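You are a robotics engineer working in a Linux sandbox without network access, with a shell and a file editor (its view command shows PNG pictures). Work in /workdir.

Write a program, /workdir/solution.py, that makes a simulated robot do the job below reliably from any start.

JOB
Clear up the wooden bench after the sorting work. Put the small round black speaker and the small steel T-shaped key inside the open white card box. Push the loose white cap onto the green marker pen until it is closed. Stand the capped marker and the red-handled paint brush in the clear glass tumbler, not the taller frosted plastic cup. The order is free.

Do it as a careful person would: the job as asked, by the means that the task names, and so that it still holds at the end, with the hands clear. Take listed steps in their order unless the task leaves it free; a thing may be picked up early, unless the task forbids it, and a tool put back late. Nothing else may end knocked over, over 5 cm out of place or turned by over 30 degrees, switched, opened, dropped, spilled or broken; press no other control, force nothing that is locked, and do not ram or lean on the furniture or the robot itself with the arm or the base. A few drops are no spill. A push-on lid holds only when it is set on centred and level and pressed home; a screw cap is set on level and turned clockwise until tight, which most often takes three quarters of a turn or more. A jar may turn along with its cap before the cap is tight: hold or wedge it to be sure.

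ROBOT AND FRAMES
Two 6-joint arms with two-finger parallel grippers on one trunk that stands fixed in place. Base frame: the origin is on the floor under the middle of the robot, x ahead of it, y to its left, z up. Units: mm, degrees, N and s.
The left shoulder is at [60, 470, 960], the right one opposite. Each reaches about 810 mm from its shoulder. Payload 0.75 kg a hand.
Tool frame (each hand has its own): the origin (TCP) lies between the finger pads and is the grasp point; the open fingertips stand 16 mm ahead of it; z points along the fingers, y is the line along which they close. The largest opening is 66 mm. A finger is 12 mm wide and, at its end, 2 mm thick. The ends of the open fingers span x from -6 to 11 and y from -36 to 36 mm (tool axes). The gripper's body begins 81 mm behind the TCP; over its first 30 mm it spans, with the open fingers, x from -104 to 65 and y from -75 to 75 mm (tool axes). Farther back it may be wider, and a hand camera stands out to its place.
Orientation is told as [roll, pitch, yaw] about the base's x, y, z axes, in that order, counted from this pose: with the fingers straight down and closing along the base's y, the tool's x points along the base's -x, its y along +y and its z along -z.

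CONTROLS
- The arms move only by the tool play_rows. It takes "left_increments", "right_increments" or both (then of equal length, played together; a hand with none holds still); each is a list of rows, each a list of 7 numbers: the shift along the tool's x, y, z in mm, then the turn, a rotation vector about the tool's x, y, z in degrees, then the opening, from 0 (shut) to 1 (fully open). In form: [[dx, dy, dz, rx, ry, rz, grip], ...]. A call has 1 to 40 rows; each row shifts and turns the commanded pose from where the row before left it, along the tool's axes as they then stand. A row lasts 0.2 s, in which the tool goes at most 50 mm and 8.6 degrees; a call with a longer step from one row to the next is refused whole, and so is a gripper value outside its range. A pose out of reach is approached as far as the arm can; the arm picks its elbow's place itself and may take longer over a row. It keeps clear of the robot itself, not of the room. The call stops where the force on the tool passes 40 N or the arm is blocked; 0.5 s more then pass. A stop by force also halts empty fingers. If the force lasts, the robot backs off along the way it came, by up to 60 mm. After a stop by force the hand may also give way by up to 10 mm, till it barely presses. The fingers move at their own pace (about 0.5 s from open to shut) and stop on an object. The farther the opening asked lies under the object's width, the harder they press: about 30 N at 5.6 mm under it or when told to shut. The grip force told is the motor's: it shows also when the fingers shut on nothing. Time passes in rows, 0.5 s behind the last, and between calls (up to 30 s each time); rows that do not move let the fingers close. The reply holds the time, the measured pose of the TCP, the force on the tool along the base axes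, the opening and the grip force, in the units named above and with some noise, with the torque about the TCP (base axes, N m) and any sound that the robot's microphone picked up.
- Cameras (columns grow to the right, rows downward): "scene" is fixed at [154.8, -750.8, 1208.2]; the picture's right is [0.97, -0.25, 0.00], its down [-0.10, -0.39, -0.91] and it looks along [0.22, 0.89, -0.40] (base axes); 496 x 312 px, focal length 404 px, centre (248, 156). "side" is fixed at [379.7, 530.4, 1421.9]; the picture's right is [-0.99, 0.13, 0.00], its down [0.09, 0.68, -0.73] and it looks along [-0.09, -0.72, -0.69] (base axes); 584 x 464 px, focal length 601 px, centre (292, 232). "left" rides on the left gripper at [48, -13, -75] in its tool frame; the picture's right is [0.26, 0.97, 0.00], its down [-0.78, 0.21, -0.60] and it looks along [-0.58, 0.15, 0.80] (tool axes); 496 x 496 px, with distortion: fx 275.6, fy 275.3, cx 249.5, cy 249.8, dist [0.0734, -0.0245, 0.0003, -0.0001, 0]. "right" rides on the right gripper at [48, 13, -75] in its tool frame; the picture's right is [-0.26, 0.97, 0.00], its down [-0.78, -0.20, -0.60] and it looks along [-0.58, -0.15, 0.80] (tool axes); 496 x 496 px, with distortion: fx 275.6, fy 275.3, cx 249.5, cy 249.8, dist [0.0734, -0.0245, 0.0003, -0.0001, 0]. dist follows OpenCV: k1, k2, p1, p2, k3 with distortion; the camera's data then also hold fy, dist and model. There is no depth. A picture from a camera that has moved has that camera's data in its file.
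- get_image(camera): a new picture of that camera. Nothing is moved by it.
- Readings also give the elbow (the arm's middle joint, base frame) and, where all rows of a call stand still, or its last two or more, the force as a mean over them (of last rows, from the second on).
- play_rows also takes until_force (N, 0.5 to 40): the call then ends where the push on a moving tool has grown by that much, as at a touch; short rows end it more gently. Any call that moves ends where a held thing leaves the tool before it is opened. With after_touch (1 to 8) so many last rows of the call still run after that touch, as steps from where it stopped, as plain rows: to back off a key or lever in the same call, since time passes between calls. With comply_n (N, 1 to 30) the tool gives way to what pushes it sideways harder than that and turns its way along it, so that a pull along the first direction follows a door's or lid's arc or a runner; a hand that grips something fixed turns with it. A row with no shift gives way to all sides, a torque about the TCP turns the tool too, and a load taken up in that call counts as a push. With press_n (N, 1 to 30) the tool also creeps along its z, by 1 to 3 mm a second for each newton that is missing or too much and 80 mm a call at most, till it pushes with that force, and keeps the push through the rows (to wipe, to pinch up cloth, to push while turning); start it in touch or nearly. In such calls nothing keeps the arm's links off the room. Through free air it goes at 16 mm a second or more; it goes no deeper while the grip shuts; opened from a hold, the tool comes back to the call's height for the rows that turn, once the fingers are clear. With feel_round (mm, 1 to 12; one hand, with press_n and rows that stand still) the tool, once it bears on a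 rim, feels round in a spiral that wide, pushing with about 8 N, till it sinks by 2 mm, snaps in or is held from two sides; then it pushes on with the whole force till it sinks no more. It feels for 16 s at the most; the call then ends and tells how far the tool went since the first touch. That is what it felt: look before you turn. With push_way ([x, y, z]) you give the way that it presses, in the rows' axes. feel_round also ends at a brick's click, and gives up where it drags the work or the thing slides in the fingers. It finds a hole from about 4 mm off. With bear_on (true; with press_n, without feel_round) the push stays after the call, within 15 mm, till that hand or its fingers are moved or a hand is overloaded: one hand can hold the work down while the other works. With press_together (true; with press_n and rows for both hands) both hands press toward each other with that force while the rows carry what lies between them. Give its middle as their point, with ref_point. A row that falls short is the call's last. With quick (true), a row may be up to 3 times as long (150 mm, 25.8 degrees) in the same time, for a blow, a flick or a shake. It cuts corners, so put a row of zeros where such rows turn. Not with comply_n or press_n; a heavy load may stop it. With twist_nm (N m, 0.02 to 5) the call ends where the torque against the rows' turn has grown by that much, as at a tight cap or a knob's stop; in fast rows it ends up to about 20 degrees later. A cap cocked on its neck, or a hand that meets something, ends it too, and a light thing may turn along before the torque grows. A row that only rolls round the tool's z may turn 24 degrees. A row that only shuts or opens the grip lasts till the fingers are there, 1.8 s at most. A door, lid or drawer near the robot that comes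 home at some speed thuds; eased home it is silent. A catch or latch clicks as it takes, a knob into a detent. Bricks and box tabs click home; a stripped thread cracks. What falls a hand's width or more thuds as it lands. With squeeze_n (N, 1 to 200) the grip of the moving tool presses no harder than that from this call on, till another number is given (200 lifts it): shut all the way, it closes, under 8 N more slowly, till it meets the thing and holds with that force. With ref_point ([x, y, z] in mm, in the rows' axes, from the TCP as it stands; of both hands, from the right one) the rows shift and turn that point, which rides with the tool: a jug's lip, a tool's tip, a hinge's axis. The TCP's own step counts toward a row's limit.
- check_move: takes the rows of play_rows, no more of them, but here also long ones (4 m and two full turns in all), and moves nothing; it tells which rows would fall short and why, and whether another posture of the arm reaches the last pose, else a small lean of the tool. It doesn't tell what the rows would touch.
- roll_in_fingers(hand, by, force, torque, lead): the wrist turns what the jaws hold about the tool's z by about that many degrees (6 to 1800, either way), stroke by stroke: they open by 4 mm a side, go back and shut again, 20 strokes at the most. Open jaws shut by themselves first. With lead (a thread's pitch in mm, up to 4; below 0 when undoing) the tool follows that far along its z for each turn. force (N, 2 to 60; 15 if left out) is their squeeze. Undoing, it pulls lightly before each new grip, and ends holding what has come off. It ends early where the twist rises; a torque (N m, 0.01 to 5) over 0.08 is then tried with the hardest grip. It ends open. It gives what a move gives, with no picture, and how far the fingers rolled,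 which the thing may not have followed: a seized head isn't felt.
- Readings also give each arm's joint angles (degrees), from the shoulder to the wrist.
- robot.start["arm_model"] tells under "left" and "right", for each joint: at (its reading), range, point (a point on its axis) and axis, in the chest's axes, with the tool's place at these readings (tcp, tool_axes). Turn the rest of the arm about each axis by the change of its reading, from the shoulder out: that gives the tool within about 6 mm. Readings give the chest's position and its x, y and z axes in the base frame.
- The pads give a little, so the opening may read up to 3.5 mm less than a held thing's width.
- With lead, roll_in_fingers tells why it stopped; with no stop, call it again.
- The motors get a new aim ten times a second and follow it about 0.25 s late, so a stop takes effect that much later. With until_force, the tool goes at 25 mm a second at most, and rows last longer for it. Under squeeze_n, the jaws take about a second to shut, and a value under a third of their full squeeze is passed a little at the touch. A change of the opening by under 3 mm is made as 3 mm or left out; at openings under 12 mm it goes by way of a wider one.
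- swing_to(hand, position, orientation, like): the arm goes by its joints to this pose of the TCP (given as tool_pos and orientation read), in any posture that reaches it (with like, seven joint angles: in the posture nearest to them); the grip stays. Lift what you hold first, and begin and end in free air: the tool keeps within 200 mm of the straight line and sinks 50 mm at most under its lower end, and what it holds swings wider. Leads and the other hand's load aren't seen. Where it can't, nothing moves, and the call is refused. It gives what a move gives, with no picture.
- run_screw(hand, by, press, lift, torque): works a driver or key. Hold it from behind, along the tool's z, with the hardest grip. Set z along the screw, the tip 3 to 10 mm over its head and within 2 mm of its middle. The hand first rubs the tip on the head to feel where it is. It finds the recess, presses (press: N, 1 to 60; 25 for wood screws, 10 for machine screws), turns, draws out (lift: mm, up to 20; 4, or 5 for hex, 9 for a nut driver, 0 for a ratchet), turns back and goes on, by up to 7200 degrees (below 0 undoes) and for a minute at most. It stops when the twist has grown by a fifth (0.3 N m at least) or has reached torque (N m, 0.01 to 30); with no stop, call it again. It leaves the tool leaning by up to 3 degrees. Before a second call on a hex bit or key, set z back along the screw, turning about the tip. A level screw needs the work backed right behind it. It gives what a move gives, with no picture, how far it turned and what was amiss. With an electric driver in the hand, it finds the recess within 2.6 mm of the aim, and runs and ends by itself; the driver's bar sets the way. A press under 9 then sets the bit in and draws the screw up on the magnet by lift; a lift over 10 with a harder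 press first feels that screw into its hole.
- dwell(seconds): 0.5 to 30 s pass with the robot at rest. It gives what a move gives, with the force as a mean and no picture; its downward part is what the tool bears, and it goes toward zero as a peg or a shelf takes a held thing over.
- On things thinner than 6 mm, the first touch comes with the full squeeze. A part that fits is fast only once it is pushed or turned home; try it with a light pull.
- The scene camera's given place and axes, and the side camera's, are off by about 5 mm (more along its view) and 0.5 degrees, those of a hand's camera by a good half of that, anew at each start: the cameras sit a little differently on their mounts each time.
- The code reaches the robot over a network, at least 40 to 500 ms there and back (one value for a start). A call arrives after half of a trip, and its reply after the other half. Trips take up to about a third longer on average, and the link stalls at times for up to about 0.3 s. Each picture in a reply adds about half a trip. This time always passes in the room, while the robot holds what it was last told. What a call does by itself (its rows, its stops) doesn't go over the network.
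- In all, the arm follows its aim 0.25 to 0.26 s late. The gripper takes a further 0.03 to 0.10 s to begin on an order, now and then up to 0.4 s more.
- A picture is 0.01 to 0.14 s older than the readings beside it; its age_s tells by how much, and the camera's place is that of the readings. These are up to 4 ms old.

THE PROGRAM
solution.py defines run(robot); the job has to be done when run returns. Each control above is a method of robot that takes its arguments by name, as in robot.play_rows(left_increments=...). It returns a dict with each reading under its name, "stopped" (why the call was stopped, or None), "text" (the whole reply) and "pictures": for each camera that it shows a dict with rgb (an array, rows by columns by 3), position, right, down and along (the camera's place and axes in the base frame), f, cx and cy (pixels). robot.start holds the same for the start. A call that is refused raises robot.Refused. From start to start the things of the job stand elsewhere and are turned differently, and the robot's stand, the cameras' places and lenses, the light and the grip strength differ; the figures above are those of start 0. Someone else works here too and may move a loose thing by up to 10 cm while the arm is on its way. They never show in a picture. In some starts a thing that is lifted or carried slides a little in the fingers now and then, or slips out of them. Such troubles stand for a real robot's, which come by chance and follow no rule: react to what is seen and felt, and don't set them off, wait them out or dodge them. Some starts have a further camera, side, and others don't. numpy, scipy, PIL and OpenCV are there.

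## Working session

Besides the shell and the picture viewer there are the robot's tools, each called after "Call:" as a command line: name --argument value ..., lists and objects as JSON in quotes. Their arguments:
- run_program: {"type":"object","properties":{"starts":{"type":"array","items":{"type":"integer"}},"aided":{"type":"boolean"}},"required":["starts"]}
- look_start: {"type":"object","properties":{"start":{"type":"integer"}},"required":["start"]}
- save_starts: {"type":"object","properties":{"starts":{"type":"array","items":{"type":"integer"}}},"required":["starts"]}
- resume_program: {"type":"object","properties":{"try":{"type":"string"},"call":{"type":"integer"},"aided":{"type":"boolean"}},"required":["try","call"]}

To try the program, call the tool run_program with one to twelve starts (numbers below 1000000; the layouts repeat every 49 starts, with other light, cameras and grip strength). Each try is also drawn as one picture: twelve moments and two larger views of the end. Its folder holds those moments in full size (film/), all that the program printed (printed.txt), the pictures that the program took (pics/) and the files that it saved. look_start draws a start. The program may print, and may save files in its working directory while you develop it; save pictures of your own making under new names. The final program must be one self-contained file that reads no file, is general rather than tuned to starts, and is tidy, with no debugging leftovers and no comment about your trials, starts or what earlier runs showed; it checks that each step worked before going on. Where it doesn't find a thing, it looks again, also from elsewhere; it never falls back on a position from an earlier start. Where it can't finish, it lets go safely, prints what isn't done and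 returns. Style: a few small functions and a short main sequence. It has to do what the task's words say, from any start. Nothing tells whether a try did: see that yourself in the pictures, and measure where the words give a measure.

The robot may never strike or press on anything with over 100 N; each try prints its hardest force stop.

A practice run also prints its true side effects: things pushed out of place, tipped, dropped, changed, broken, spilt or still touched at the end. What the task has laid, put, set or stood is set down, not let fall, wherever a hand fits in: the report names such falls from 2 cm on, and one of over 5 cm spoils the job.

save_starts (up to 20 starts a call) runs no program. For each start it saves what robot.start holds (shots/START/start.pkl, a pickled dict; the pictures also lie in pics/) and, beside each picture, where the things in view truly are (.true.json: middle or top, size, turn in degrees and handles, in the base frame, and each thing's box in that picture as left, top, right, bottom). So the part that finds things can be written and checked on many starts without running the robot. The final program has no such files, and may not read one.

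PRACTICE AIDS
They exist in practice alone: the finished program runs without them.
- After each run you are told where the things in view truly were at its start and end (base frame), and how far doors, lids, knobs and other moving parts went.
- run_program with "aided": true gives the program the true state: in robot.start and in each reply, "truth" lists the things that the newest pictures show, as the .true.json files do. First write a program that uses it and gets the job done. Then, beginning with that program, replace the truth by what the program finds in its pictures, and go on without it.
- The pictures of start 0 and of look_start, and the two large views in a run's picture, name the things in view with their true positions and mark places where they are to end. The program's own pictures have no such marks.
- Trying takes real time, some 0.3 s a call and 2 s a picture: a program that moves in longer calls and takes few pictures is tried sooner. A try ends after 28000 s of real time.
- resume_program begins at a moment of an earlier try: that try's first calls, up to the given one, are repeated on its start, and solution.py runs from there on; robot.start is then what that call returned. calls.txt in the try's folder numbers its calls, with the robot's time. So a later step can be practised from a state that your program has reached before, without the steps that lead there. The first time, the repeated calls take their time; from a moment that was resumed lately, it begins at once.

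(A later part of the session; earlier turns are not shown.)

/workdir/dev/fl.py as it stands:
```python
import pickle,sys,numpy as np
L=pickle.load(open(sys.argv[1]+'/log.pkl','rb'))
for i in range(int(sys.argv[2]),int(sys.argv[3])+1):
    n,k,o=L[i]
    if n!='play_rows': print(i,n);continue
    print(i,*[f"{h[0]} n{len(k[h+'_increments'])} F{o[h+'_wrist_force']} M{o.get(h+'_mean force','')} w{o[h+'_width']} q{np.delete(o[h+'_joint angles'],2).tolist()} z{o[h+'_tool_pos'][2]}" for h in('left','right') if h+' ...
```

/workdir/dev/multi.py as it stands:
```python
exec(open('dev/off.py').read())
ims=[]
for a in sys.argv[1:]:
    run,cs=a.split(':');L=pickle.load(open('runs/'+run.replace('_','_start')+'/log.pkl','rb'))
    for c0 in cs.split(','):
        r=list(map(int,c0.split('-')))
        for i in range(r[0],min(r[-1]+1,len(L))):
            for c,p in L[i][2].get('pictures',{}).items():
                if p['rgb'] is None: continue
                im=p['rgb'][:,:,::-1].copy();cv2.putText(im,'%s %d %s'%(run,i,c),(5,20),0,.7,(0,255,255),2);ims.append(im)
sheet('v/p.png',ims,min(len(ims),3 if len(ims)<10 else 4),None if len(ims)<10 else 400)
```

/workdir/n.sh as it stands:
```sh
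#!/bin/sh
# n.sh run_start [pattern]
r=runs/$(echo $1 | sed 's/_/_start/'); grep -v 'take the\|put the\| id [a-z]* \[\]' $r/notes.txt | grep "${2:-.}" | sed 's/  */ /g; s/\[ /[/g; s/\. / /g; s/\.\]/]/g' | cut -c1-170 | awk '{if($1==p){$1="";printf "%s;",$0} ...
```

Call:
run_program --starts '[165,166,167,168,169,170,172,173,174,175,176,177]'

```text
start 165: the program ran to its end; ended at 861 s after 295 calls; force stops 0; side effects: none; picture: runs/033_start165/film.png
truly, at the start (base frame, mm): small black speaker middle [284.0, -402.0, 742.0], turned -6.0 degrees; white card insert top [413.0, -465.0, 736.0], turned -113.0 degrees; small steel t key middle [250.0, -478.0, 738.0], turned -121.0 degrees; green marker middle [262.0, -297.0, 743.0], turned -45.0 degrees; glass tumbler middle [481.0, -297.0, 780.0], turned -135.0 degrees; narrow red paint brush middle [437.0, -140.0, 741.0], turned 47.0 degrees; white card insert middle [413.0, -465.0, 763.0], turned -113.0 degrees; marker cap middle [352.0, -207.0, 752.0], turned -135.0 degrees; black trim bar middle [318.0, -559.0, 741.0], turned -45.0 degrees; frosted plastic cup middle [529.0, -373.0, 797.0], turned -135.0 degrees; perfume bottle sprayer middle [297.0, -639.0, 749.0], slid to -0.0 (shut 0.0, open 2.0); red perfume bottle middle [247.0, -631.0, 749.0], turned -10.0 degrees; pale grey light switch middle [124.0, -551.0, 740.0], turned -118.0 degrees; blue bottle opener middle [179.0, -663.0, 736.0], turned 165.0 degrees; black webbing strap middle [91.0, -569.0, 743.0], its own corners [[-1.0, -657.0, 735.0], [106.0, -538.0, 747.0], [109.0, -508.0, 741.0], [-17.0, -631.0, 735.0]], 88% lying open
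truly, at the end (base frame, mm): small black speaker middle [407.0, -471.0, 753.0], turned -131.0 degrees; white card insert top [413.0, -465.0, 736.0], turned -113.0 degrees; small steel t key middle [426.0, -450.0, 742.0], turned -114.0 degrees; green marker middle [473.0, -322.0, 801.0], turned 175.0 degrees; glass tumbler middle [481.0, -297.0, 780.0], turned -135.0 degrees; narrow red paint brush middle [488.0, -270.0, 822.0], turned 74.0 degrees; marker cap middle [472.0, -324.0, 853.0], turned -100.0 degrees; white card insert middle [413.0, -465.0, 763.0], turned -113.0 degrees; frosted plastic cup middle [529.0, -374.0, 797.0], turned -135.0 degrees; black trim bar middle [318.0, -559.0, 741.0], turned -45.0 degrees; pale grey light switch middle [124.0, -551.0, 740.0], turned -118.0 degrees; red perfume bottle middle [247.0, -631.0, 749.0], turned -10.0 degrees; perfume bottle sprayer middle [297.0, -639.0, 749.0], slid to -0.0 (shut 0.0, open 2.0); black webbing strap middle [91.0, -569.0, 743.0], its own corners [[-1.0, -657.0, 735.0], [106.0, -538.0, 747.0], [109.0, -508.0, 741.0], [-17.0, -631.0, 735.0]], 88% lying open; blue bottle opener middle [179.0, -663.0, 736.0], turned 165.0 degrees
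truly, parts that move: perfume bottle sprayer slides from 0 (shut) to 2 (open) mm: -0 at the start, -0 to -0 on the way, -0 at the end
Trouble: the right arm was stopped on its way: None
Trouble: the brush did not go into the tumbler
Trouble: the brush did not go into the tumbler
Trouble: the brush did not go into the tumbler
Trouble: the fingers missed the brush
Trouble: the brush was not where it had been seen

start 166: the program ran to its end; ended at 685 s after 258 calls; force stops 0; side effects: none; picture: runs/033_start166/film.png
truly, at the start (base frame, mm): small black speaker middle [358.0, -152.0, 742.0], turned 52.0 degrees; small steel t key middle [441.0, -88.0, 738.0], turned 61.0 degrees; green marker middle [345.0, -25.0, 743.0], turned 0.0 degrees; glass tumbler middle [484.0, 114.0, 780.0], turned -107.0 degrees; narrow red paint brush middle [373.0, 253.0, 741.0], turned 112.0 degrees; marker cap middle [345.0, 102.0, 752.0], turned -90.0 degrees; frosted plastic cup middle [588.0, 110.0, 797.0], turned -90.0 degrees; pale grey light switch middle [427.0, -302.0, 740.0], turned -73.0 degrees; white card insert middle [549.0, -44.0, 763.0], turned 100.0 degrees; black webbing strap middle [416.0, -338.0, 743.0], its own corners [[414.0, -465.0, 735.0], [406.0, -305.0, 747.0], [387.0, -282.0, 741.0], [384.0, -458.0, 735.0]], 88% lying open; black three-way socket wrench middle [515.0, 285.0, 742.0], turned -90.0 degrees; black trim bar middle [570.0, -170.0, 741.0], turned 0.0 degrees; red perfume bottle middle [571.0, -271.0, 749.0], turned 35.0 degrees; perfume bottle sprayer middle [612.0, -242.0, 749.0], slid to -0.0 (shut 0.0, open 2.0); blue bottle opener middle [546.0, -343.0, 736.0], turned -150.0 degrees
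truly, at the end (base frame, mm): small black speaker middle [557.0, -10.0, 746.0], turned -46.0 degrees; small steel t key middle [564.0, -56.0, 742.0], turned -72.0 degrees; green marker middle [469.0, 109.0, 801.0], turned 156.0 degrees; glass tumbler middle [484.0, 114.0, 780.0], turned -107.0 degrees; narrow red paint brush middle [508.0, 128.0, 823.0], turned 27.0 degrees; black webbing strap middle [416.0, -338.0, 743.0], its own corners [[414.0, -465.0, 735.0], [406.0, -305.0, 747.0], [387.0, -282.0, 741.0], [384.0, -458.0, 735.0]], 88% lying open; pale grey light switch middle [427.0, -302.0, 740.0], turned -73.0 degrees; marker cap middle [475.0, 113.0, 853.0], turned 87.0 degrees; black power adapter middle [451.0, -539.0, 749.0], turned 176.0 degrees; black three-way socket wrench middle [515.0, 285.0, 742.0], turned -90.0 degrees; big led bulb middle [520.0, -483.0, 765.0], turned -76.0 degrees; blue plastic clip middle [474.0, -581.0, 744.0], turned -178.0 degrees; blue bottle opener middle [546.0, -343.0, 736.0], turned -150.0 degrees; round yellow sticker middle [468.0, -644.0, 762.0], its own corners [[455.0, -635.0, 762.0], [459.0, -657.0, 762.0], [485.0, -652.0, 762.0], [481.0, -630.0, 762.0]], 100% lying open; red perfume bottle middle [571.0, -271.0, 749.0], turned 35.0 degrees; white power adapter middle [468.0, -643.0, 748.0], turned -79.0 degrees
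truly, parts that move: perfume bottle sprayer slides from 0 (shut) to 2 (open) mm: -0 at the start, -0 to -0 on the way, -0 at the end
Trouble: the brush slipped out of the left hand

start 167: the program ran to its end; ended at 631 s after 202 calls; force stops 0; side effects: none; picture: runs/033_start167/film.png
truly, at the start (base frame, mm): small black speaker middle [413.0, -138.0, 742.0], turned -113.0 degrees; white card insert top [505.0, 13.0, 736.0], turned -148.0 degrees; small steel t key middle [493.0, -105.0, 738.0], turned 8.0 degrees; green marker middle [395.0, 25.0, 743.0], turned 0.0 degrees; glass tumbler middle [550.0, 180.0, 780.0], turned -90.0 degrees; narrow red paint brush middle [475.0, 219.0, 741.0], turned 110.0 degrees; marker cap middle [395.0, 152.0, 752.0], turned -90.0 degrees; frosted plastic cup middle [638.0, 160.0, 797.0], turned -90.0 degrees; white card insert middle [505.0, 13.0, 763.0], turned -148.0 degrees; black three-way socket wrench middle [565.0, 335.0, 742.0], turned -90.0 degrees; pale grey light switch middle [477.0, -252.0, 740.0], turned -73.0 degrees; black webbing strap middle [466.0, -288.0, 743.0], its own corners [[464.0, -416.0, 735.0], [456.0, -255.0, 747.0], [437.0, -232.0, 741.0], [434.0, -409.0, 735.0]], 88% lying open
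truly, at the end (base frame, mm): small black speaker middle [523.0, 37.0, 746.0], turned -143.0 degrees; white card insert top [504.0, 10.0, 736.0], turned -148.0 degrees; small steel t key middle [516.0, 18.0, 742.0], turned 123.0 degrees; green marker middle [533.0, 197.0, 801.0], turned 160.0 degrees; glass tumbler middle [550.0, 180.0, 780.0], turned -90.0 degrees; narrow red paint brush middle [566.0, 157.0, 823.0], turned -55.0 degrees; marker cap middle [531.0, 197.0, 853.0], turned -101.0 degrees; black webbing strap middle [466.0, -288.0, 743.0], its own corners [[464.0, -416.0, 735.0], [456.0, -255.0, 747.0], [437.0, -232.0, 741.0], [434.0, -409.0, 735.0]], 88% lying open; black power adapter middle [501.0, -489.0, 749.0], turned 176.0 degrees; pale grey light switch middle [477.0, -252.0, 740.0], turned -73.0 degrees; blue plastic clip middle [523.0, -531.0, 744.0], turned -178.0 degrees; black three-way socket wrench middle [565.0, 335.0, 742.0], turned -90.0 degrees; big led bulb middle [570.0, -433.0, 765.0], turned -76.0 degrees; white power adapter middle [518.0, -593.0, 748.0], turned -79.0 degrees
truly, parts that move: perfume bottle sprayer slides from 0 (shut) to 2 (open) mm: -0 at the start, -0 to -0 on the way, -0 at the end

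start 168: the program ran to its end; ended at 613 s after 207 calls; force stops 0; side effects: none; picture: runs/033_start168/film.png
truly, at the start (base frame, mm): small black speaker middle [421.0, -194.0, 742.0], turned -177.0 degrees; small steel t key middle [445.0, -293.0, 738.0], turned -135.0 degrees; green marker middle [345.0, -125.0, 743.0], turned 0.0 degrees; glass tumbler middle [500.0, 30.0, 780.0], turned -90.0 degrees; narrow red paint brush middle [425.0, 69.0, 741.0], turned 110.0 degrees; marker cap middle [345.0, 2.0, 752.0], turned -90.0 degrees; frosted plastic cup middle [588.0, 10.0, 797.0], turned -90.0 degrees; black three-way socket wrench middle [515.0, 185.0, 742.0], turned -90.0 degrees; pale grey light switch middle [427.0, -402.0, 740.0], turned -73.0 degrees; white card insert middle [604.0, -145.0, 763.0], turned 92.0 degrees; black webbing strap middle [416.0, -438.0, 743.0], its own corners [[414.0, -566.0, 735.0], [406.0, -405.0, 747.0], [387.0, -382.0, 741.0], [384.0, -559.0, 735.0]], 88% lying open; black trim bar middle [570.0, -270.0, 741.0], turned 0.0 degrees
truly, at the end (base frame, mm): small black speaker middle [616.0, -143.0, 749.0], turned -108.0 degrees; white card insert top [604.0, -145.0, 736.0], turned 92.0 degrees; small steel t key middle [622.0, -140.0, 742.0], turned -90.0 degrees; green marker middle [484.0, 48.0, 801.0], turned 131.0 degrees; glass tumbler middle [500.0, 30.0, 780.0], turned -90.0 degrees; narrow red paint brush middle [505.0, 8.0, 818.0], turned -85.0 degrees; black webbing strap middle [416.0, -438.0, 743.0], its own corners [[414.0, -566.0, 735.0], [406.0, -405.0, 747.0], [387.0, -382.0, 741.0], [384.0, -559.0, 735.0]], 88% lying open; pale grey light switch middle [427.0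, -402.0, 740.0], turned -73.0 degrees; red perfume bottle middle [571.0, -371.0, 749.0], turned 35.0 degrees; blue bottle opener middle [545.0, -443.0, 736.0], turned -150.0 degrees; black three-way socket wrench middle [515.0, 185.0, 742.0], turned -90.0 degrees; big led bulb middle [520.0, -583.0, 765.0], turned -76.0 degrees; marker cap middle [483.0, 48.0, 853.0], turned -39.0 degrees; black power adapter middle [451.0, -639.0, 749.0], turned 176.0 degrees; black trim bar middle [570.0, -270.0, 741.0], turned 0.0 degrees
truly, parts that move: perfume bottle sprayer slides from 0 (shut) to 2 (open) mm: -0 at the start, -0 to -0 on the way, -0 at the end

start 169: the program ran to its end; ended at 651 s after 205 calls; force stops 0; side effects: none; picture: runs/033_start169/film.png
truly, at the start (base frame, mm): small black speaker middle [361.0, -197.0, 742.0], turned 67.0 degrees; small steel t key middle [433.0, -138.0, 738.0], turned -85.0 degrees; green marker middle [345.0, -25.0, 743.0], turned 0.0 degrees; glass tumbler middle [500.0, 130.0, 780.0], turned -90.0 degrees; narrow red paint brush middle [387.0, 142.0, 741.0], turned 91.0 degrees; white card insert middle [486.0, -14.0, 763.0], turned 75.0 degrees; pale grey light switch middle [427.0, -302.0, 740.0], turned -73.0 degrees; marker cap middle [345.0, 102.0, 752.0], turned -90.0 degrees; black webbing strap middle [416.0, -338.0, 743.0], its own corners [[414.0, -465.0, 735.0], [406.0, -305.0, 747.0], [387.0, -282.0, 741.0], [384.0, -458.0, 735.0]], 88% lying open; black trim bar middle [570.0, -170.0, 741.0], turned 0.0 degrees; red perfume bottle middle [571.0, -271.0, 749.0], turned 35.0 degrees; perfume bottle sprayer middle [612.0, -242.0, 749.0], slid to -0.0 (shut 0.0, open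 2.0); frosted plastic cup middle [588.0, 110.0, 797.0], turned -90.0 degrees; blue bottle opener middle [546.0, -343.0, 736.0], turned -150.0 degrees; black three-way socket wrench middle [515.0, 285.0, 742.0], turned -90.0 degrees
truly, at the end (base frame, mm): small black speaker middle [495.0, 3.0, 753.0], turned -95.0 degrees; small steel t key middle [489.0, -25.0, 742.0], turned 79.0 degrees; green marker middle [480.0, 134.0, 800.0], turned 110.0 degrees; glass tumbler middle [500.0, 130.0, 780.0], turned -90.0 degrees; narrow red paint brush middle [517.0, 143.0, 818.0], turned 43.0 degrees; black webbing strap middle [416.0, -338.0, 743.0], its own corners [[414.0, -465.0, 735.0], [406.0, -305.0, 747.0], [387.0, -282.0, 741.0], [384.0, -458.0, 735.0]], 88% lying open; pale grey light switch middle [427.0, -302.0, 740.0], turned -73.0 degrees; marker cap middle [480.0, 133.0, 853.0], turned 73.0 degrees; black power adapter middle [451.0, -539.0, 749.0], turned 176.0 degrees; black three-way socket wrench middle [515.0, 285.0, 742.0], turned -90.0 degrees; big led bulb middle [520.0, -483.0, 765.0], turned -76.0 degrees; blue plastic clip middle [474.0, -581.0, 744.0], turned -178.0 degrees; blue bottle opener middle [546.0, -343.0, 736.0], turned -150.0 degrees; red perfume bottle middle [571.0, -271.0, 749.0], turned 35.0 degrees; round yellow sticker middle [468.0, -644.0, 762.0], its own corners [[455.0, -635.0, 762.0], [459.0, -657.0, 762.0], [485.0, -652.0, 762.0], [481.0, -630.0, 762.0]], 100% lying open; white power adapter middle [468.0, -643.0, 748.0], turned -79.0 degrees
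truly, parts that move: perfume bottle sprayer slides from 0 (shut) to 2 (open) mm: -0 at the start, -0 to -0 on the way, -0 at the end; timer dial turns from 0 (shut) to 330 (open) degrees: 0 at the start, 0 to 0 on the way, 0 at the end

start 170: the program ran to its end; ended at 724 s after 213 calls; force stops 0; side effects: none; picture: runs/033_start170/film.png
truly, at the start (base frame, mm): small black speaker middle [384.0, -137.0, 742.0], turned -73.0 degrees; white card insert top [556.0, -54.0, 736.0], turned -64.0 degrees; small steel t key middle [457.0, -89.0, 738.0], turned -105.0 degrees; green marker middle [345.0, -25.0, 743.0], turned 0.0 degrees; glass tumbler middle [500.0, 130.0, 780.0], turned -90.0 degrees; narrow red paint brush middle [413.0, 62.0, 741.0], turned 84.0 degrees; marker cap middle [345.0, 102.0, 752.0], turned -90.0 degrees; pale grey light switch middle [427.0, -302.0, 740.0], turned -73.0 degrees; black webbing strap middle [416.0, -338.0, 743.0], its own corners [[414.0, -465.0, 735.0], [406.0, -305.0, 747.0], [387.0, -282.0, 741.0], [384.0, -458.0, 735.0]], 88% lying open; red perfume bottle middle [571.0, -271.0, 749.0], turned 35.0 degrees; black trim bar middle [570.0, -170.0, 741.0], turned 0.0 degrees; frosted plastic cup middle [588.0, 110.0, 797.0], turned -90.0 degrees; white card insert middle [556.0, -54.0, 763.0], turned -64.0 degrees; blue bottle opener middle [546.0, -343.0, 736.0], turned -150.0 degrees; perfume bottle sprayer middle [612.0, -242.0, 749.0], slid to -0.0 (shut 0.0, open 2.0); black three-way socket wrench middle [515.0, 285.0, 742.0], turned -90.0 degrees
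truly, at the end (base frame, mm): small black speaker middle [561.0, -55.0, 748.0], turned 121.0 degrees; white card insert top [556.0, -54.0, 736.0], turned -64.0 degrees; small steel t key middle [580.0, -55.0, 742.0], turned 123.0 degrees; green marker middle [510.0, 137.0, 806.0], turned 15.0 degrees; glass tumbler middle [500.0, 130.0, 780.0], turned -90.0 degrees; narrow red paint brush middle [514.0, 108.0, 821.0], turned -62.0 degrees; black webbing strap middle [416.0, -338.0, 743.0], its own corners [[414.0, -465.0, 735.0], [406.0, -305.0, 747.0], [387.0, -282.0, 741.0], [384.0, -458.0, 735.0]], 88% lying open; pale grey light switch middle [427.0, -302.0, 740.0], turned -73.0 degrees; black power adapter middle [451.0, -539.0, 749.0], turned 176.0 degrees; black three-way socket wrench middle [515.0, 285.0, 742.0], turned -90.0 degrees; big led bulb middle [520.0, -483.0, 765.0], turned -76.0 degrees; marker cap middle [543.0, 135.0, 846.0], turned -72.0 degrees; blue plastic clip middle [474.0, -581.0, 744.0], turned -178.0 degrees; blue bottle opener middle [546.0, -343.0, 736.0], turned -150.0 degrees; round yellow sticker middle [468.0, -644.0, 762.0], its own corners [[455.0, -635.0, 762.0], [459.0, -657.0, 762.0], [485.0, -652.0, 762.0], [481.0, -630.0, 762.0]], 100% lying open; red perfume bottle middle [571.0, -271.0, 749.0], turned 35.0 degrees
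truly, parts that move: perfume bottle sprayer slides from 0 (shut) to 2 (open) mm: -0 at the start, -0 to -0 on the way, -0 at the end
Trouble: the brush did not go into the tumbler

start 172: the program ran to its end; ended at 617 s after 226 calls; force stops 0; side effects: none; picture: runs/033_start172/film.png
truly, at the start (base frame, mm): small black speaker middle [409.0, -204.0, 742.0], turned -175.0 degrees; white card insert top [561.0, -78.0, 736.0], turned -48.0 degrees; small steel t key middle [425.0, -70.0, 738.0], turned -128.0 degrees; green marker middle [345.0, -25.0, 743.0], turned 0.0 degrees; glass tumbler middle [434.0, 118.0, 780.0], turned -46.0 degrees; narrow red paint brush middle [381.0, 276.0, 741.0], turned -103.0 degrees; marker cap middle [345.0, 102.0, 752.0], turned -90.0 degrees; pale grey light switch middle [427.0, -302.0, 740.0], turned -73.0 degrees; black webbing strap middle [416.0, -338.0, 743.0], its own corners [[414.0, -466.0, 735.0], [406.0, -305.0, 747.0], [387.0, -282.0, 741.0], [384.0, -459.0, 735.0]], 88% lying open; white card insert middle [561.0, -78.0, 763.0], turned -48.0 degrees; frosted plastic cup middle [588.0, 110.0, 797.0], turned -90.0 degrees; black trim bar middle [570.0, -170.0, 741.0], turned 0.0 degrees; red perfume bottle middle [571.0, -271.0, 749.0], turned 35.0 degrees; black three-way socket wrench middle [515.0, 285.0, 742.0], turned -90.0 degrees; perfume bottle sprayer middle [612.0, -242.0, 749.0], slid to -0.0 (shut 0.0, open 2.0); blue bottle opener middle [545.0, -343.0, 736.0], turned -150.0 degrees
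truly, at the end (base frame, mm): small black speaker middle [558.0, -65.0, 748.0], turned 94.0 degrees; white card insert top [561.0, -78.0, 736.0], turned -48.0 degrees; small steel t key middle [564.0, -56.0, 742.0], turned 135.0 degrees; green marker middle [415.0, 136.0, 801.0], turned 70.0 degrees; glass tumbler middle [434.0, 118.0, 780.0], turned -46.0 degrees; narrow red paint brush middle [457.0, 114.0, 819.0], turned 0.0 degrees; marker cap middle [417.0, 143.0, 853.0], turned -136.0 degrees; black webbing strap middle [416.0, -338.0, 743.0], its own corners [[414.0, -466.0, 735.0], [406.0, -305.0, 747.0], [387.0, -282.0, 741.0], [384.0, -459.0, 735.0]], 88% lying open; pale grey light switch middle [427.0, -302.0, 740.0], turned -73.0 degrees; black power adapter middle [451.0, -539.0, 749.0], turned 176.0 degrees; big led bulb middle [520.0, -483.0, 765.0], turned -76.0 degrees; black three-way socket wrench middle [515.0, 285.0, 742.0], turned -90.0 degrees; blue plastic clip middle [473.0, -581.0, 744.0], turned -178.0 degrees; blue bottle opener middle [545.0, -343.0, 736.0], turned -150.0 degrees; red perfume bottle middle [571.0, -271.0, 749.0], turned 35.0 degrees; white power adapter middle [468.0, -643.0, 748.0], turned -79.0 degrees
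truly, parts that move: perfume bottle sprayer slides from 0 (shut) to 2 (open) mm: -0 at the start, -0 to -0 on the way, -0 at the end
Trouble: the fingers missed the key
Trouble: the key was not where it had been seen

start 173: the program ran to its end; ended at 556 s after 200 calls; force stops 0; side effects: none; picture: runs/033_start173/film.png
truly, at the start (base frame, mm): small black speaker middle [401.0, -192.0, 742.0], turned -138.0 degrees; white card insert top [566.0, -50.0, 736.0], turned -61.0 degrees; small steel t key middle [459.0, -134.0, 738.0], turned -95.0 degrees; green marker middle [345.0, -25.0, 743.0], turned 0.0 degrees; glass tumbler middle [500.0, 130.0, 780.0], turned -90.0 degrees; narrow red paint brush middle [425.0, 169.0, 741.0], turned 110.0 degrees; marker cap middle [345.0, 102.0, 752.0], turned -90.0 degrees; pale grey light switch middle [427.0, -302.0, 740.0], turned -73.0 degrees; black webbing strap middle [416.0, -338.0, 743.0], its own corners [[414.0, -466.0, 735.0], [406.0, -305.0, 747.0], [387.0, -282.0, 741.0], [384.0, -459.0, 735.0]], 88% lying open; white card insert middle [566.0, -50.0, 763.0], turned -61.0 degrees; black trim bar middle [570.0, -170.0, 741.0], turned 0.0 degrees; red perfume bottle middle [571.0, -271.0, 749.0], turned 35.0 degrees; perfume bottle sprayer middle [612.0, -242.0, 749.0], slid to -0.0 (shut 0.0, open 2.0); blue bottle opener middle [545.0, -343.0, 736.0], turned -150.0 degrees; frosted plastic cup middle [588.0, 110.0, 797.0], turned -90.0 degrees
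truly, at the end (base frame, mm): small black speaker middle [565.0, -23.0, 750.0], turned 155.0 degrees; white card insert top [565.0, -51.0, 736.0], turned -62.0 degrees; small steel t key middle [589.0, -53.0, 742.0], turned 128.0 degrees; green marker middle [485.0, 151.0, 801.0], turned -33.0 degrees; glass tumbler middle [500.0, 130.0, 780.0], turned -90.0 degrees; narrow red paint brush middle [508.0, 103.0, 823.0], turned -65.0 degrees; black webbing strap middle [416.0, -338.0, 743.0], its own corners [[414.0, -466.0, 735.0], [406.0, -305.0, 747.0], [387.0, -282.0, 741.0], [384.0, -459.0, 735.0]], 88% lying open; pale grey light switch middle [427.0, -302.0, 740.0], turned -73.0 degrees; marker cap middle [481.0, 151.0, 853.0], turned 142.0 degrees; black power adapter middle [451.0, -539.0, 749.0], turned 176.0 degrees; black three-way socket wrench middle [515.0, 285.0, 742.0], turned -90.0 degrees; big led bulb middle [520.0, -483.0, 765.0], turned -76.0 degrees; blue plastic clip middle [473.0, -581.0, 744.0], turned -178.0 degrees; blue bottle opener middle [545.0, -343.0, 736.0], turned -150.0 degrees; red perfume bottle middle [571.0, -271.0, 749.0], turned 35.0 degrees; round yellow sticker middle [468.0, -644.0, 762.0], its own corners [[455.0, -635.0, 762.0], [459.0, -657.0, 762.0], [485.0, -652.0, 762.0], [480.0, -630.0, 762.0]], 100% lying open
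truly, parts that move: perfume bottle sprayer slides from 0 (shut) to 2 (open) mm: -0 at the start, -0 to -0 on the way, -0 at the end

start 174: the program ran to its end; ended at 617 s after 195 calls; force stops 0; side effects: none; picture: runs/033_start174/film.png
truly, at the start (base frame, mm): small black speaker middle [358.0, -189.0, 742.0], turned -166.0 degrees; white card insert top [479.0, -55.0, 736.0], turned 96.0 degrees; small steel t key middle [448.0, -185.0, 738.0], turned 146.0 degrees; green marker middle [345.0, -25.0, 743.0], turned 0.0 degrees; glass tumbler middle [473.0, 74.0, 780.0], turned 75.0 degrees; narrow red paint brush middle [405.0, 223.0, 741.0], turned -95.0 degrees; white card insert middle [479.0, -55.0, 763.0], turned 96.0 degrees; marker cap middle [345.0, 102.0, 752.0], turned -90.0 degrees; pale grey light switch middle [427.0, -302.0, 740.0], turned -73.0 degrees; black webbing strap middle [416.0, -338.0, 743.0], its own corners [[414.0, -465.0, 735.0], [406.0, -305.0, 747.0], [387.0, -282.0, 741.0], [384.0, -458.0, 735.0]], 88% lying open; black trim bar middle [570.0, -170.0, 741.0], turned 0.0 degrees; red perfume bottle middle [571.0, -271.0, 749.0], turned 35.0 degrees; perfume bottle sprayer middle [612.0, -242.0, 749.0], slid to -0.0 (shut 0.0, open 2.0); frosted plastic cup middle [588.0, 110.0, 797.0], turned -90.0 degrees; blue bottle opener middle [546.0, -343.0, 736.0], turned -150.0 degrees
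truly, at the end (base frame, mm): small black speaker middle [493.0, -62.0, 748.0], turned -95.0 degrees; white card insert top [479.0, -55.0, 736.0], turned 96.0 degrees; small steel t key middle [486.0, -66.0, 742.0], turned 93.0 degrees; green marker middle [477.0, 100.0, 801.0], turned 147.0 degrees; glass tumbler middle [473.0, 74.0, 780.0], turned 75.0 degrees; narrow red paint brush middle [477.0, 50.0, 819.0], turned -64.0 degrees; black webbing strap middle [416.0, -338.0, 743.0], its own corners [[414.0, -465.0, 735.0], [406.0, -305.0, 747.0], [387.0, -282.0, 741.0], [384.0, -458.0, 735.0]], 88% lying open; pale grey light switch middle [427.0, -302.0, 740.0], turned -73.0 degrees; black power adapter middle [451.0, -539.0, 749.0], turned 176.0 degrees; marker cap middle [485.0, 101.0, 853.0], turned 113.0 degrees; black three-way socket wrench middle [515.0, 285.0, 742.0], turned -90.0 degrees; big led bulb middle [520.0, -483.0, 765.0], turned -76.0 degrees; blue bottle opener middle [546.0, -343.0, 736.0], turned -150.0 degrees; red perfume bottle middle [571.0, -271.0, 749.0], turned 35.0 degrees; white power adapter middle [468.0, -643.0, 748.0], turned -79.0 degrees
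truly, parts that move: perfume bottle sprayer slides from 0 (shut) to 2 (open) mm: -0 at the start, -0 to -0 on the way, -0 at the end

start 175: the program ran to its end; ended at 737 s after 255 calls; force stops 0; side effects: none; picture: runs/033_start175/film.png
truly, at the start (base frame, mm): small black speaker middle [390.0, -140.0, 742.0], turned 151.0 degrees; white card insert top [443.0, -30.0, 736.0], turned 79.0 degrees; small steel t key middle [452.0, -180.0, 738.0], turned -81.0 degrees; green marker middle [345.0, -25.0, 743.0], turned 0.0 degrees; glass tumbler middle [500.0, 130.0, 780.0], turned -90.0 degrees; narrow red paint brush middle [395.0, 185.0, 741.0], turned 99.0 degrees; marker cap middle [345.0, 102.0, 752.0], turned -90.0 degrees; white card insert middle [443.0, -30.0, 763.0], turned 79.0 degrees; frosted plastic cup middle [588.0, 110.0, 797.0], turned -90.0 degrees; black three-way socket wrench middle [515.0, 285.0, 742.0], turned -90.0 degrees; pale grey light switch middle [427.0, -302.0, 740.0], turned -73.0 degrees; black webbing strap middle [416.0, -338.0, 743.0], its own corners [[414.0, -465.0, 735.0], [406.0, -305.0, 747.0], [387.0, -282.0, 741.0], [384.0, -458.0, 735.0]], 88% lying open
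truly, at the end (base frame, mm): small black speaker middle [453.0, -27.0, 748.0], turned -3.0 degrees; small steel t key middle [439.0, -36.0, 742.0], turned -99.0 degrees; green marker middle [482.0, 142.0, 801.0], turned 122.0 degrees; glass tumbler middle [500.0, 130.0, 780.0], turned -90.0 degrees; narrow red paint brush middle [521.0, 137.0, 818.0], turned 20.0 degrees; black webbing strap middle [416.0, -338.0, 743.0], its own corners [[414.0, -465.0, 735.0], [406.0, -305.0, 747.0], [387.0, -282.0, 741.0], [384.0, -458.0, 735.0]], 88% lying open; pale grey light switch middle [427.0, -302.0, 740.0], turned -73.0 degrees; marker cap middle [481.0, 141.0, 853.0], turned 59.0 degrees; black power adapter middle [451.0, -539.0, 749.0], turned 176.0 degrees; black three-way socket wrench middle [515.0, 285.0, 742.0], turned -90.0 degrees; big led bulb middle [520.0, -483.0, 765.0], turned -76.0 degrees; blue plastic clip middle [474.0, -581.0, 744.0], turned -178.0 degrees; blue bottle opener middle [546.0, -343.0, 736.0], turned -150.0 degrees; red perfume bottle middle [571.0, -271.0, 749.0], turned 35.0 degrees; round yellow sticker middle [468.0, -644.0, 762.0], its own corners [[455.0, -635.0, 762.0], [459.0, -657.0, 762.0], [485.0, -652.0, 762.0], [481.0, -630.0, 762.0]], 100% lying open; white power adapter middle [468.0, -643.0, 748.0], turned -79.0 degrees
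truly, parts that move: perfume bottle sprayer slides from 0 (shut) to 2 (open) mm: -0 at the start, -0 to -0 on the way, -0 at the end
Trouble: the fingers missed the speaker
Trouble: the speaker was not where it had been seen
Trouble: the cap did not go onto the marker

start 176: the program ran to its end; ended at 566 s after 187 calls; force stops 0; side effects: t key was dropped, not set down; picture: runs/033_start176/film.png
truly, at the start (base frame, mm): small black speaker middle [368.0, -258.0, 742.0], turned 96.0 degrees; small steel t key middle [401.0, -99.0, 738.0], turned 128.0 degrees; green marker middle [345.0, -75.0, 743.0], turned 0.0 degrees; glass tumbler middle [500.0, 80.0, 780.0], turned -90.0 degrees; narrow red paint brush middle [388.0, 125.0, 741.0], turned 86.0 degrees; marker cap middle [345.0, 52.0, 752.0], turned -90.0 degrees; frosted plastic cup middle [588.0, 60.0, 797.0], turned -90.0 degrees; pale grey light switch middle [427.0, -352.0, 740.0], turned -73.0 degrees; black three-way socket wrench middle [515.0, 235.0, 742.0], turned -90.0 degrees; black webbing strap middle [416.0, -388.0, 743.0], its own corners [[414.0, -516.0, 735.0], [406.0, -355.0, 747.0], [387.0, -332.0, 741.0], [384.0, -509.0, 735.0]], 88% lying open; black trim bar middle [570.0, -220.0, 741.0], turned 0.0 degrees; white card insert middle [599.0, -89.0, 763.0], turned -87.0 degrees; red perfume bottle middle [571.0, -321.0, 749.0], turned 35.0 degrees; perfume bottle sprayer middle [612.0, -292.0, 749.0], slid to -0.0 (shut 0.0, open 2.0); blue bottle opener middle [545.0, -393.0, 736.0], turned -150.0 degrees
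truly, at the end (base frame, mm): small black speaker middle [611.0, -65.0, 746.0], turned -51.0 degrees; white card insert top [599.0, -91.0, 736.0], turned -88.0 degrees; small steel t key middle [617.0, -115.0, 742.0], turned 100.0 degrees; green marker middle [485.0, 101.0, 801.0], turned 166.0 degrees; glass tumbler middle [500.0, 80.0, 780.0], turned -90.0 degrees; narrow red paint brush middle [507.0, 53.0, 823.0], turned -72.0 degrees; black webbing strap middle [416.0, -388.0, 743.0], its own corners [[414.0, -516.0, 735.0], [406.0, -355.0, 747.0], [387.0, -332.0, 741.0], [384.0, -509.0, 735.0]], 88% lying open; pale grey light switch middle [427.0, -352.0, 740.0], turned -73.0 degrees; marker cap middle [482.0, 100.0, 853.0], turned 152.0 degrees; black power adapter middle [451.0, -589.0, 749.0], turned 176.0 degrees; big led bulb middle [520.0, -533.0, 765.0], turned -76.0 degrees; blue bottle opener middle [545.0, -393.0, 736.0], turned -150.0 degrees; black three-way socket wrench middle [515.0, 235.0, 742.0], turned -90.0 degrees; red perfume bottle middle [571.0, -321.0, 749.0], turned 35.0 degrees; blue plastic clip middle [473.0, -631.0, 744.0], turned -178.0 degrees
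truly, parts that move: perfume bottle sprayer slides from 0 (shut) to 2 (open) mm: -0 at the start, -0 to -0 on the way, -0 at the end
Trouble: the key slipped out of the right hand

start 177: the program ran to its end; ended at 577 s after 200 calls; force stops 0; side effects: none; picture: runs/033_start177/film.png
truly, at the start (base frame, mm): small black speaker middle [359.0, -189.0, 742.0], turned 133.0 degrees; small steel t key middle [452.0, -132.0, 738.0], turned 37.0 degrees; green marker middle [345.0, -25.0, 743.0], turned 0.0 degrees; glass tumbler middle [500.0, 130.0, 780.0], turned -90.0 degrees; narrow red paint brush middle [387.0, 195.0, 741.0], turned 93.0 degrees; marker cap middle [345.0, 102.0, 752.0], turned -90.0 degrees; frosted plastic cup middle [588.0, 110.0, 797.0], turned -90.0 degrees; white card insert middle [490.0, -28.0, 763.0], turned -97.0 degrees; pale grey light switch middle [427.0, -302.0, 740.0], turned -73.0 degrees; black webbing strap middle [416.0, -338.0, 743.0], its own corners [[414.0, -466.0, 735.0], [406.0, -305.0, 747.0], [387.0, -282.0, 741.0], [384.0, -459.0, 735.0]], 88% lying open; black three-way socket wrench middle [515.0, 285.0, 742.0], turned -90.0 degrees; black trim bar middle [570.0, -170.0, 741.0], turned 0.0 degrees; red perfume bottle middle [571.0, -271.0, 749.0], turned 35.0 degrees; perfume bottle sprayer middle [612.0, -242.0, 749.0], slid to -0.0 (shut 0.0, open 2.0); blue bottle opener middle [545.0, -343.0, 736.0], turned -150.0 degrees
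truly, at the end (base frame, mm): small black speaker middle [498.0, -20.0, 752.0], turned 158.0 degrees; green marker middle [476.0, 136.0, 801.0], turned -167.0 degrees; glass tumbler middle [500.0, 130.0, 780.0], turned -90.0 degrees; narrow red paint brush middle [523.0, 129.0, 819.0], turned 12.0 degrees; black webbing strap middle [416.0, -338.0, 743.0], its own corners [[414.0, -466.0, 735.0], [406.0, -305.0, 747.0], [387.0, -282.0, 741.0], [384.0, -459.0, 735.0]], 88% lying open; pale grey light switch middle [427.0, -302.0, 740.0], turned -73.0 degrees; marker cap middle [476.0, 137.0, 853.0], turned -94.0 degrees; black power adapter middle [451.0, -539.0, 749.0], turned 176.0 degrees; black three-way socket wrench middle [515.0, 285.0, 742.0], turned -90.0 degrees; big led bulb middle [520.0, -483.0, 765.0], turned -76.0 degrees; blue plastic clip middle [473.0, -581.0, 744.0], turned -178.0 degrees; blue bottle opener middle [545.0, -343.0, 736.0], turned -150.0 degrees; round yellow sticker middle [468.0, -644.0, 762.0], its own corners [[455.0, -635.0, 762.0], [459.0, -657.0, 762.0], [485.0, -652.0, 762.0], [480.0, -630.0, 762.0]], 100% lying open; red perfume bottle middle [571.0, -271.0, 749.0], turned 35.0 degrees; white power adapter middle [468.0, -643.0, 748.0], turned -79.0 degrees
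truly, parts that move: perfume bottle sprayer slides from 0 (shut) to 2 (open) mm: -0 at the start, -0 to -0 on the way, -0 at the end
```

```bash
cd /workdir; export OMP_NUM_THREADS=1; ./n.sh 033_176 | cut -c1-700; python3 dev/fl.py runs/033_start176 72 84 | cut -c1-190; grep -i "drop\|fell\|fall" runs/033_start176/printed.txt; echo; ./n.sh 033_177 "inside key"; ./n.sh 033_175 "across\|enter\|press\|TROUBLE\|load marker\|load cap "; ./n.sh 033_165 | sed 's/.*inside capped/inside capped/' | cut -c1-2200; grep -n -B2 -A2 "stopped on" runs/033_start165/notes.txt | cut -c1-150
```

```text
 |65 id marker [0.5, 0.22]; id brush [0.54]; id box [0.15]; id tumbler [0.54]; id cup [0.07]; id speaker [0.93]; id cap [0.46]; id key [0.25]; |67 look key 0.96 [0.3 1.2]; |72 at [0.7 2 0 ]; |73 width 4.9 5.2; |75 load key 0.67 [3.4 1.8] 30; |77 look box 0.98 [1.5 0.2]; load key 0.46 [13.7 2.9] 30; |79 TROUBLE the key slipped out of the right hand; |81 look box 0.98 [2.4 0.7]; inside key 0.45 [52 13 6] 88; |83 look speaker 1.0 [0.5 6.8]; |88 at [0.7 0.3 2.1]; |89 width 35.6 40.0; |91 load speaker 0.85 [2.1 1.5] 2; |94 look box 1.0 [1.3 0.2]; load speaker 0.93 [3.4 1.8] 2; |96 put [0.9 0.2 2.8]; |97 put [0.3 -0.4 -1.6]; |98 put [1.3 0.5 1.6]; |99 look box 0.9 [0.4 0.1]; |103 look box 1.0 [0.9
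72 r n5 F[-12.0, -12.4, 6.7] M w29.1 q[49.1, 47.0, 77.9, -0.8, 53.8, 105.8] z750.4  
73 r n5 F[-6.4, -7.0, 4.6] M[-8.13, -8.96, 5.29] w4.9 q[48.9, 47.0, 77.8, -0.9, 53.8, 105.5] z749.9  
74 r n9 F[1.0, 0.2, -9.0] M w4.9 q[48.9, 41.2, 77.7, -0.9, 60.0, 105.8] z801.7  
75 get_image
76 r n14 F[-20.7, -16.7, 2.3] M w4.9 q[39.2, 55.5, 47.9, -10.6, 50.1, 130.4] z834.8  
77 get_image
78 r n40 F[0.2, 1.6, -8.6] M w4.9 q[52.8, 43.2, 67.9, -32.2, 45.3, 10.0] z867.1  
79 r n40 F[9.9, 10.9, 2.2] M w0.0 q[42.5, 47.2, 57.1, -10.2, 39.6, -33.4] z886.9 stopped in row 39 (right hand): the held thing left the tool; the commanded pose is now the measured one 
80 r n7 F[19.1, 14.0, -2.5] M w0.0 q[36.9, 35.0, 70.2, -2.7, 49.3, -23.8] z913.4  
81 get_image
82 r n25 F[11.6, 9.8, -5.8] M w65.5 q[35.3, 17.7, 113.3, -0.8, 47.6, 66.7] z831.1  
83 get_image
84 r n8 F[1.6, 1.0, 6.4] M w65.5 q[35.2, 25.6, 115.4, -1.0, 37.2, 67.3] z771.9  

 |89 inside key 0.72 [-14 -8 4] 89;
 |103 TROUBLE the fingers missed the speaker; |116 TROUBLE the speaker was not where it had been seen; |148 load marker 0.98 [0.7 1.1] 2; |161 load cap 0.94 [1.6 1.7] 2; |166 load marker 0.82 [10.5 11.1] 13; across 0.8; load cap 0.95 [0.3 0.6] 2; across 0.0; |169 across 0.3; across 0.8; |185 TROUBLE the cap did not go onto the marker; |190 load marker 0.94 [2.1 0.7] 2; across 1.2; load cap 0.92 [2.9 0.9] 2; across 0.0; |193 across 0.1; across 0.4; |207 enter [0.9 -0 5.2]; |210 press snap 15.0 [12.1 12 12.8] [15.4, 15.4];
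inside capped marker 0.98 [6 -11 13] 0; |200 look brush 0.86 [0.7 0.2]; |204 at [0.8 0.4 1 ]; |205 width 30.2 31.4; |207 load brush 0.8 [0.5 0.3] 2; |211 look tumbler 0.83 [1.3 0.1]; load brush 0.86 [1.9 0.2] 2; |213 put [0.9 0.3 8.6]; |214 put [0.7 0.7 0.5]; |215 put [0.5 5.7 21.4]; |216 TROUBLE the brush did not go into the tumbler; |218 look tumbler 0.87 [1.8 0.1]; load brush 0.85 [0.4 0.4] 2; |220 put [1.6 1 9.5]; |221 TROUBLE the brush did not go into the tumbler; |223 look tumbler 0.86 [0.9 1.6]; load brush 0.86 [0.2 0.1] 2; |225 put [-0.5 1.2 3.7]; |226 put [1.4 0.2 -0 ]; |227 put [-0.8 7 22.5]; |228 TROUBLE the brush did not go into the tumbler; |232 put [0.2 0.9 1.8]; |233 put [-0.4 -0.1 -0 ]; |234 put [-0.5 -0.1 -0.7]; |246 id brush [0.51]; |248 look brush 0.93 [0.7 0 ]; |254 at [-0.2 -0.4 2.1]; |255 width 0.0 31.4; |257 TROUBLE the fingers missed the brush; |260 look brush 0.1 [6.2 4.7]; |270 id brush [0.49]; TROUBLE the brush was not where it had been seen; |272 look brush 0.98 [0.5 0.1]; |275 at [0.5 1 2.7]; |276 width 30.2 31.4; |278 load brush 0.89 [1.4 1.1] 2; |280 unseen tumbler; load brush 0.89 [2.9 0.3] 2; |282 put [0.7 0.4 6.6]; |283 put [-0.5 -0.4 -0.6]; |284 put [0.4 0.6 1 ]; |285 look tumbler 0.79 [2.1 0.8]; |290 look tumbler 0.69 [1.5 1.4]; |293 look tumbler 0.76 [0.2 0.2]; inside brush 0.53 [1 -6 15] 17;
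1:45 TROUBLE the right arm was stopped on its way: None
2-87 id marker [0.39, 0.24]
3-87 id brush [0.62]
```

```bash
cd /workdir; export OMP_NUM_THREADS=1; sed -n 9,22p runs/033_start176/notes.txt | cut -c1-140; python3 dev/multi.py 033_176:75,77,81 033_165:211,218,223; grep -h "load key" runs/02[678]_start*/notes.txt runs/033*/notes.txt | sed 's/\[ */[/' | awk '{print $4, $5}' | tr -d '[' | sort -k2 -n | awk '{printf "%s/%s ",$1,$2}' | tail -c 600
```

```text
65 take the key [  8. 310.   0.  -0.] 0.0
65 put the key in the box [ 22.  14.   0. 188. -30. -14.] 42.6
65 take the key [ 8. 65.  0.  0.] 0.1
65 put the key in the box [ 27.  -7.  -1.   8. -31. -13.] 42.8
65 take the key [  8. 260. -27.  -0.] 8.6
67 look key 0.96 [0.3 1.2]
72 at [0.7 2.  0. ]
73 width 4.9 5.2
75 load key 0.67 [3.4 1.8] 30
75 put the key in the box [ 23.   3.   1. 184. -26.  -9.] 43.8
77 look box 0.98 [1.5 0.2]
77 load key 0.46 [13.7  2.9] 30
77 put the key in the box [  4.   5.   3.  84. -36.  -5.] 26.2
79 TROUBLE the key slipped out of the right hand
 0.63/1.6 0.86/1.6 0.88/1.6 0.89/1.6 0.88/1.8 0.74/1.9 0.77/1.9 0.79/1.9 0.57/2. 0.65/2. 0.77/2. 0.89/2.1 0.88/2.2 0.88/2.3 0.66/2.4 0.82/2.4 0.73/2.5 0.92/2.5 0.66/2.6 0.67/2.7 0.7/2.7 0.88/2.7 0.87/2.8 0.61/3.1 0.81/3.1 0.84/3.1 0.93/3.1 0.47/3.2 0.68/3.2 0.75/3.2 0.84/3.2 0.63/3.3 0.85/3.3 0.67/3.4 0.89/3.4 0.69/3.5 0.72/3.5 0.86/3.6 0.68/3.8 0.69/3.8 0.82/3.8 0.58/4. 0.61/4.1 0.71/4.2 0.65/4.4 0.78/4.4 0.46/4.6 0.61/4.6 0.74/4.6 0.69/4.8 0.61/4.9 0.73/5.2 0.8/5.3 0.8/5.3 0.63/5.5 0.69/5.6 0.62/5.9 0.67/6. 0.63/6.2 0.72/6.2 0.65/6.5 0.63/8.3 0.55/12. 0.52/13.5 0.46/13.7 0.48/16.3 0.57/18.6 
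```

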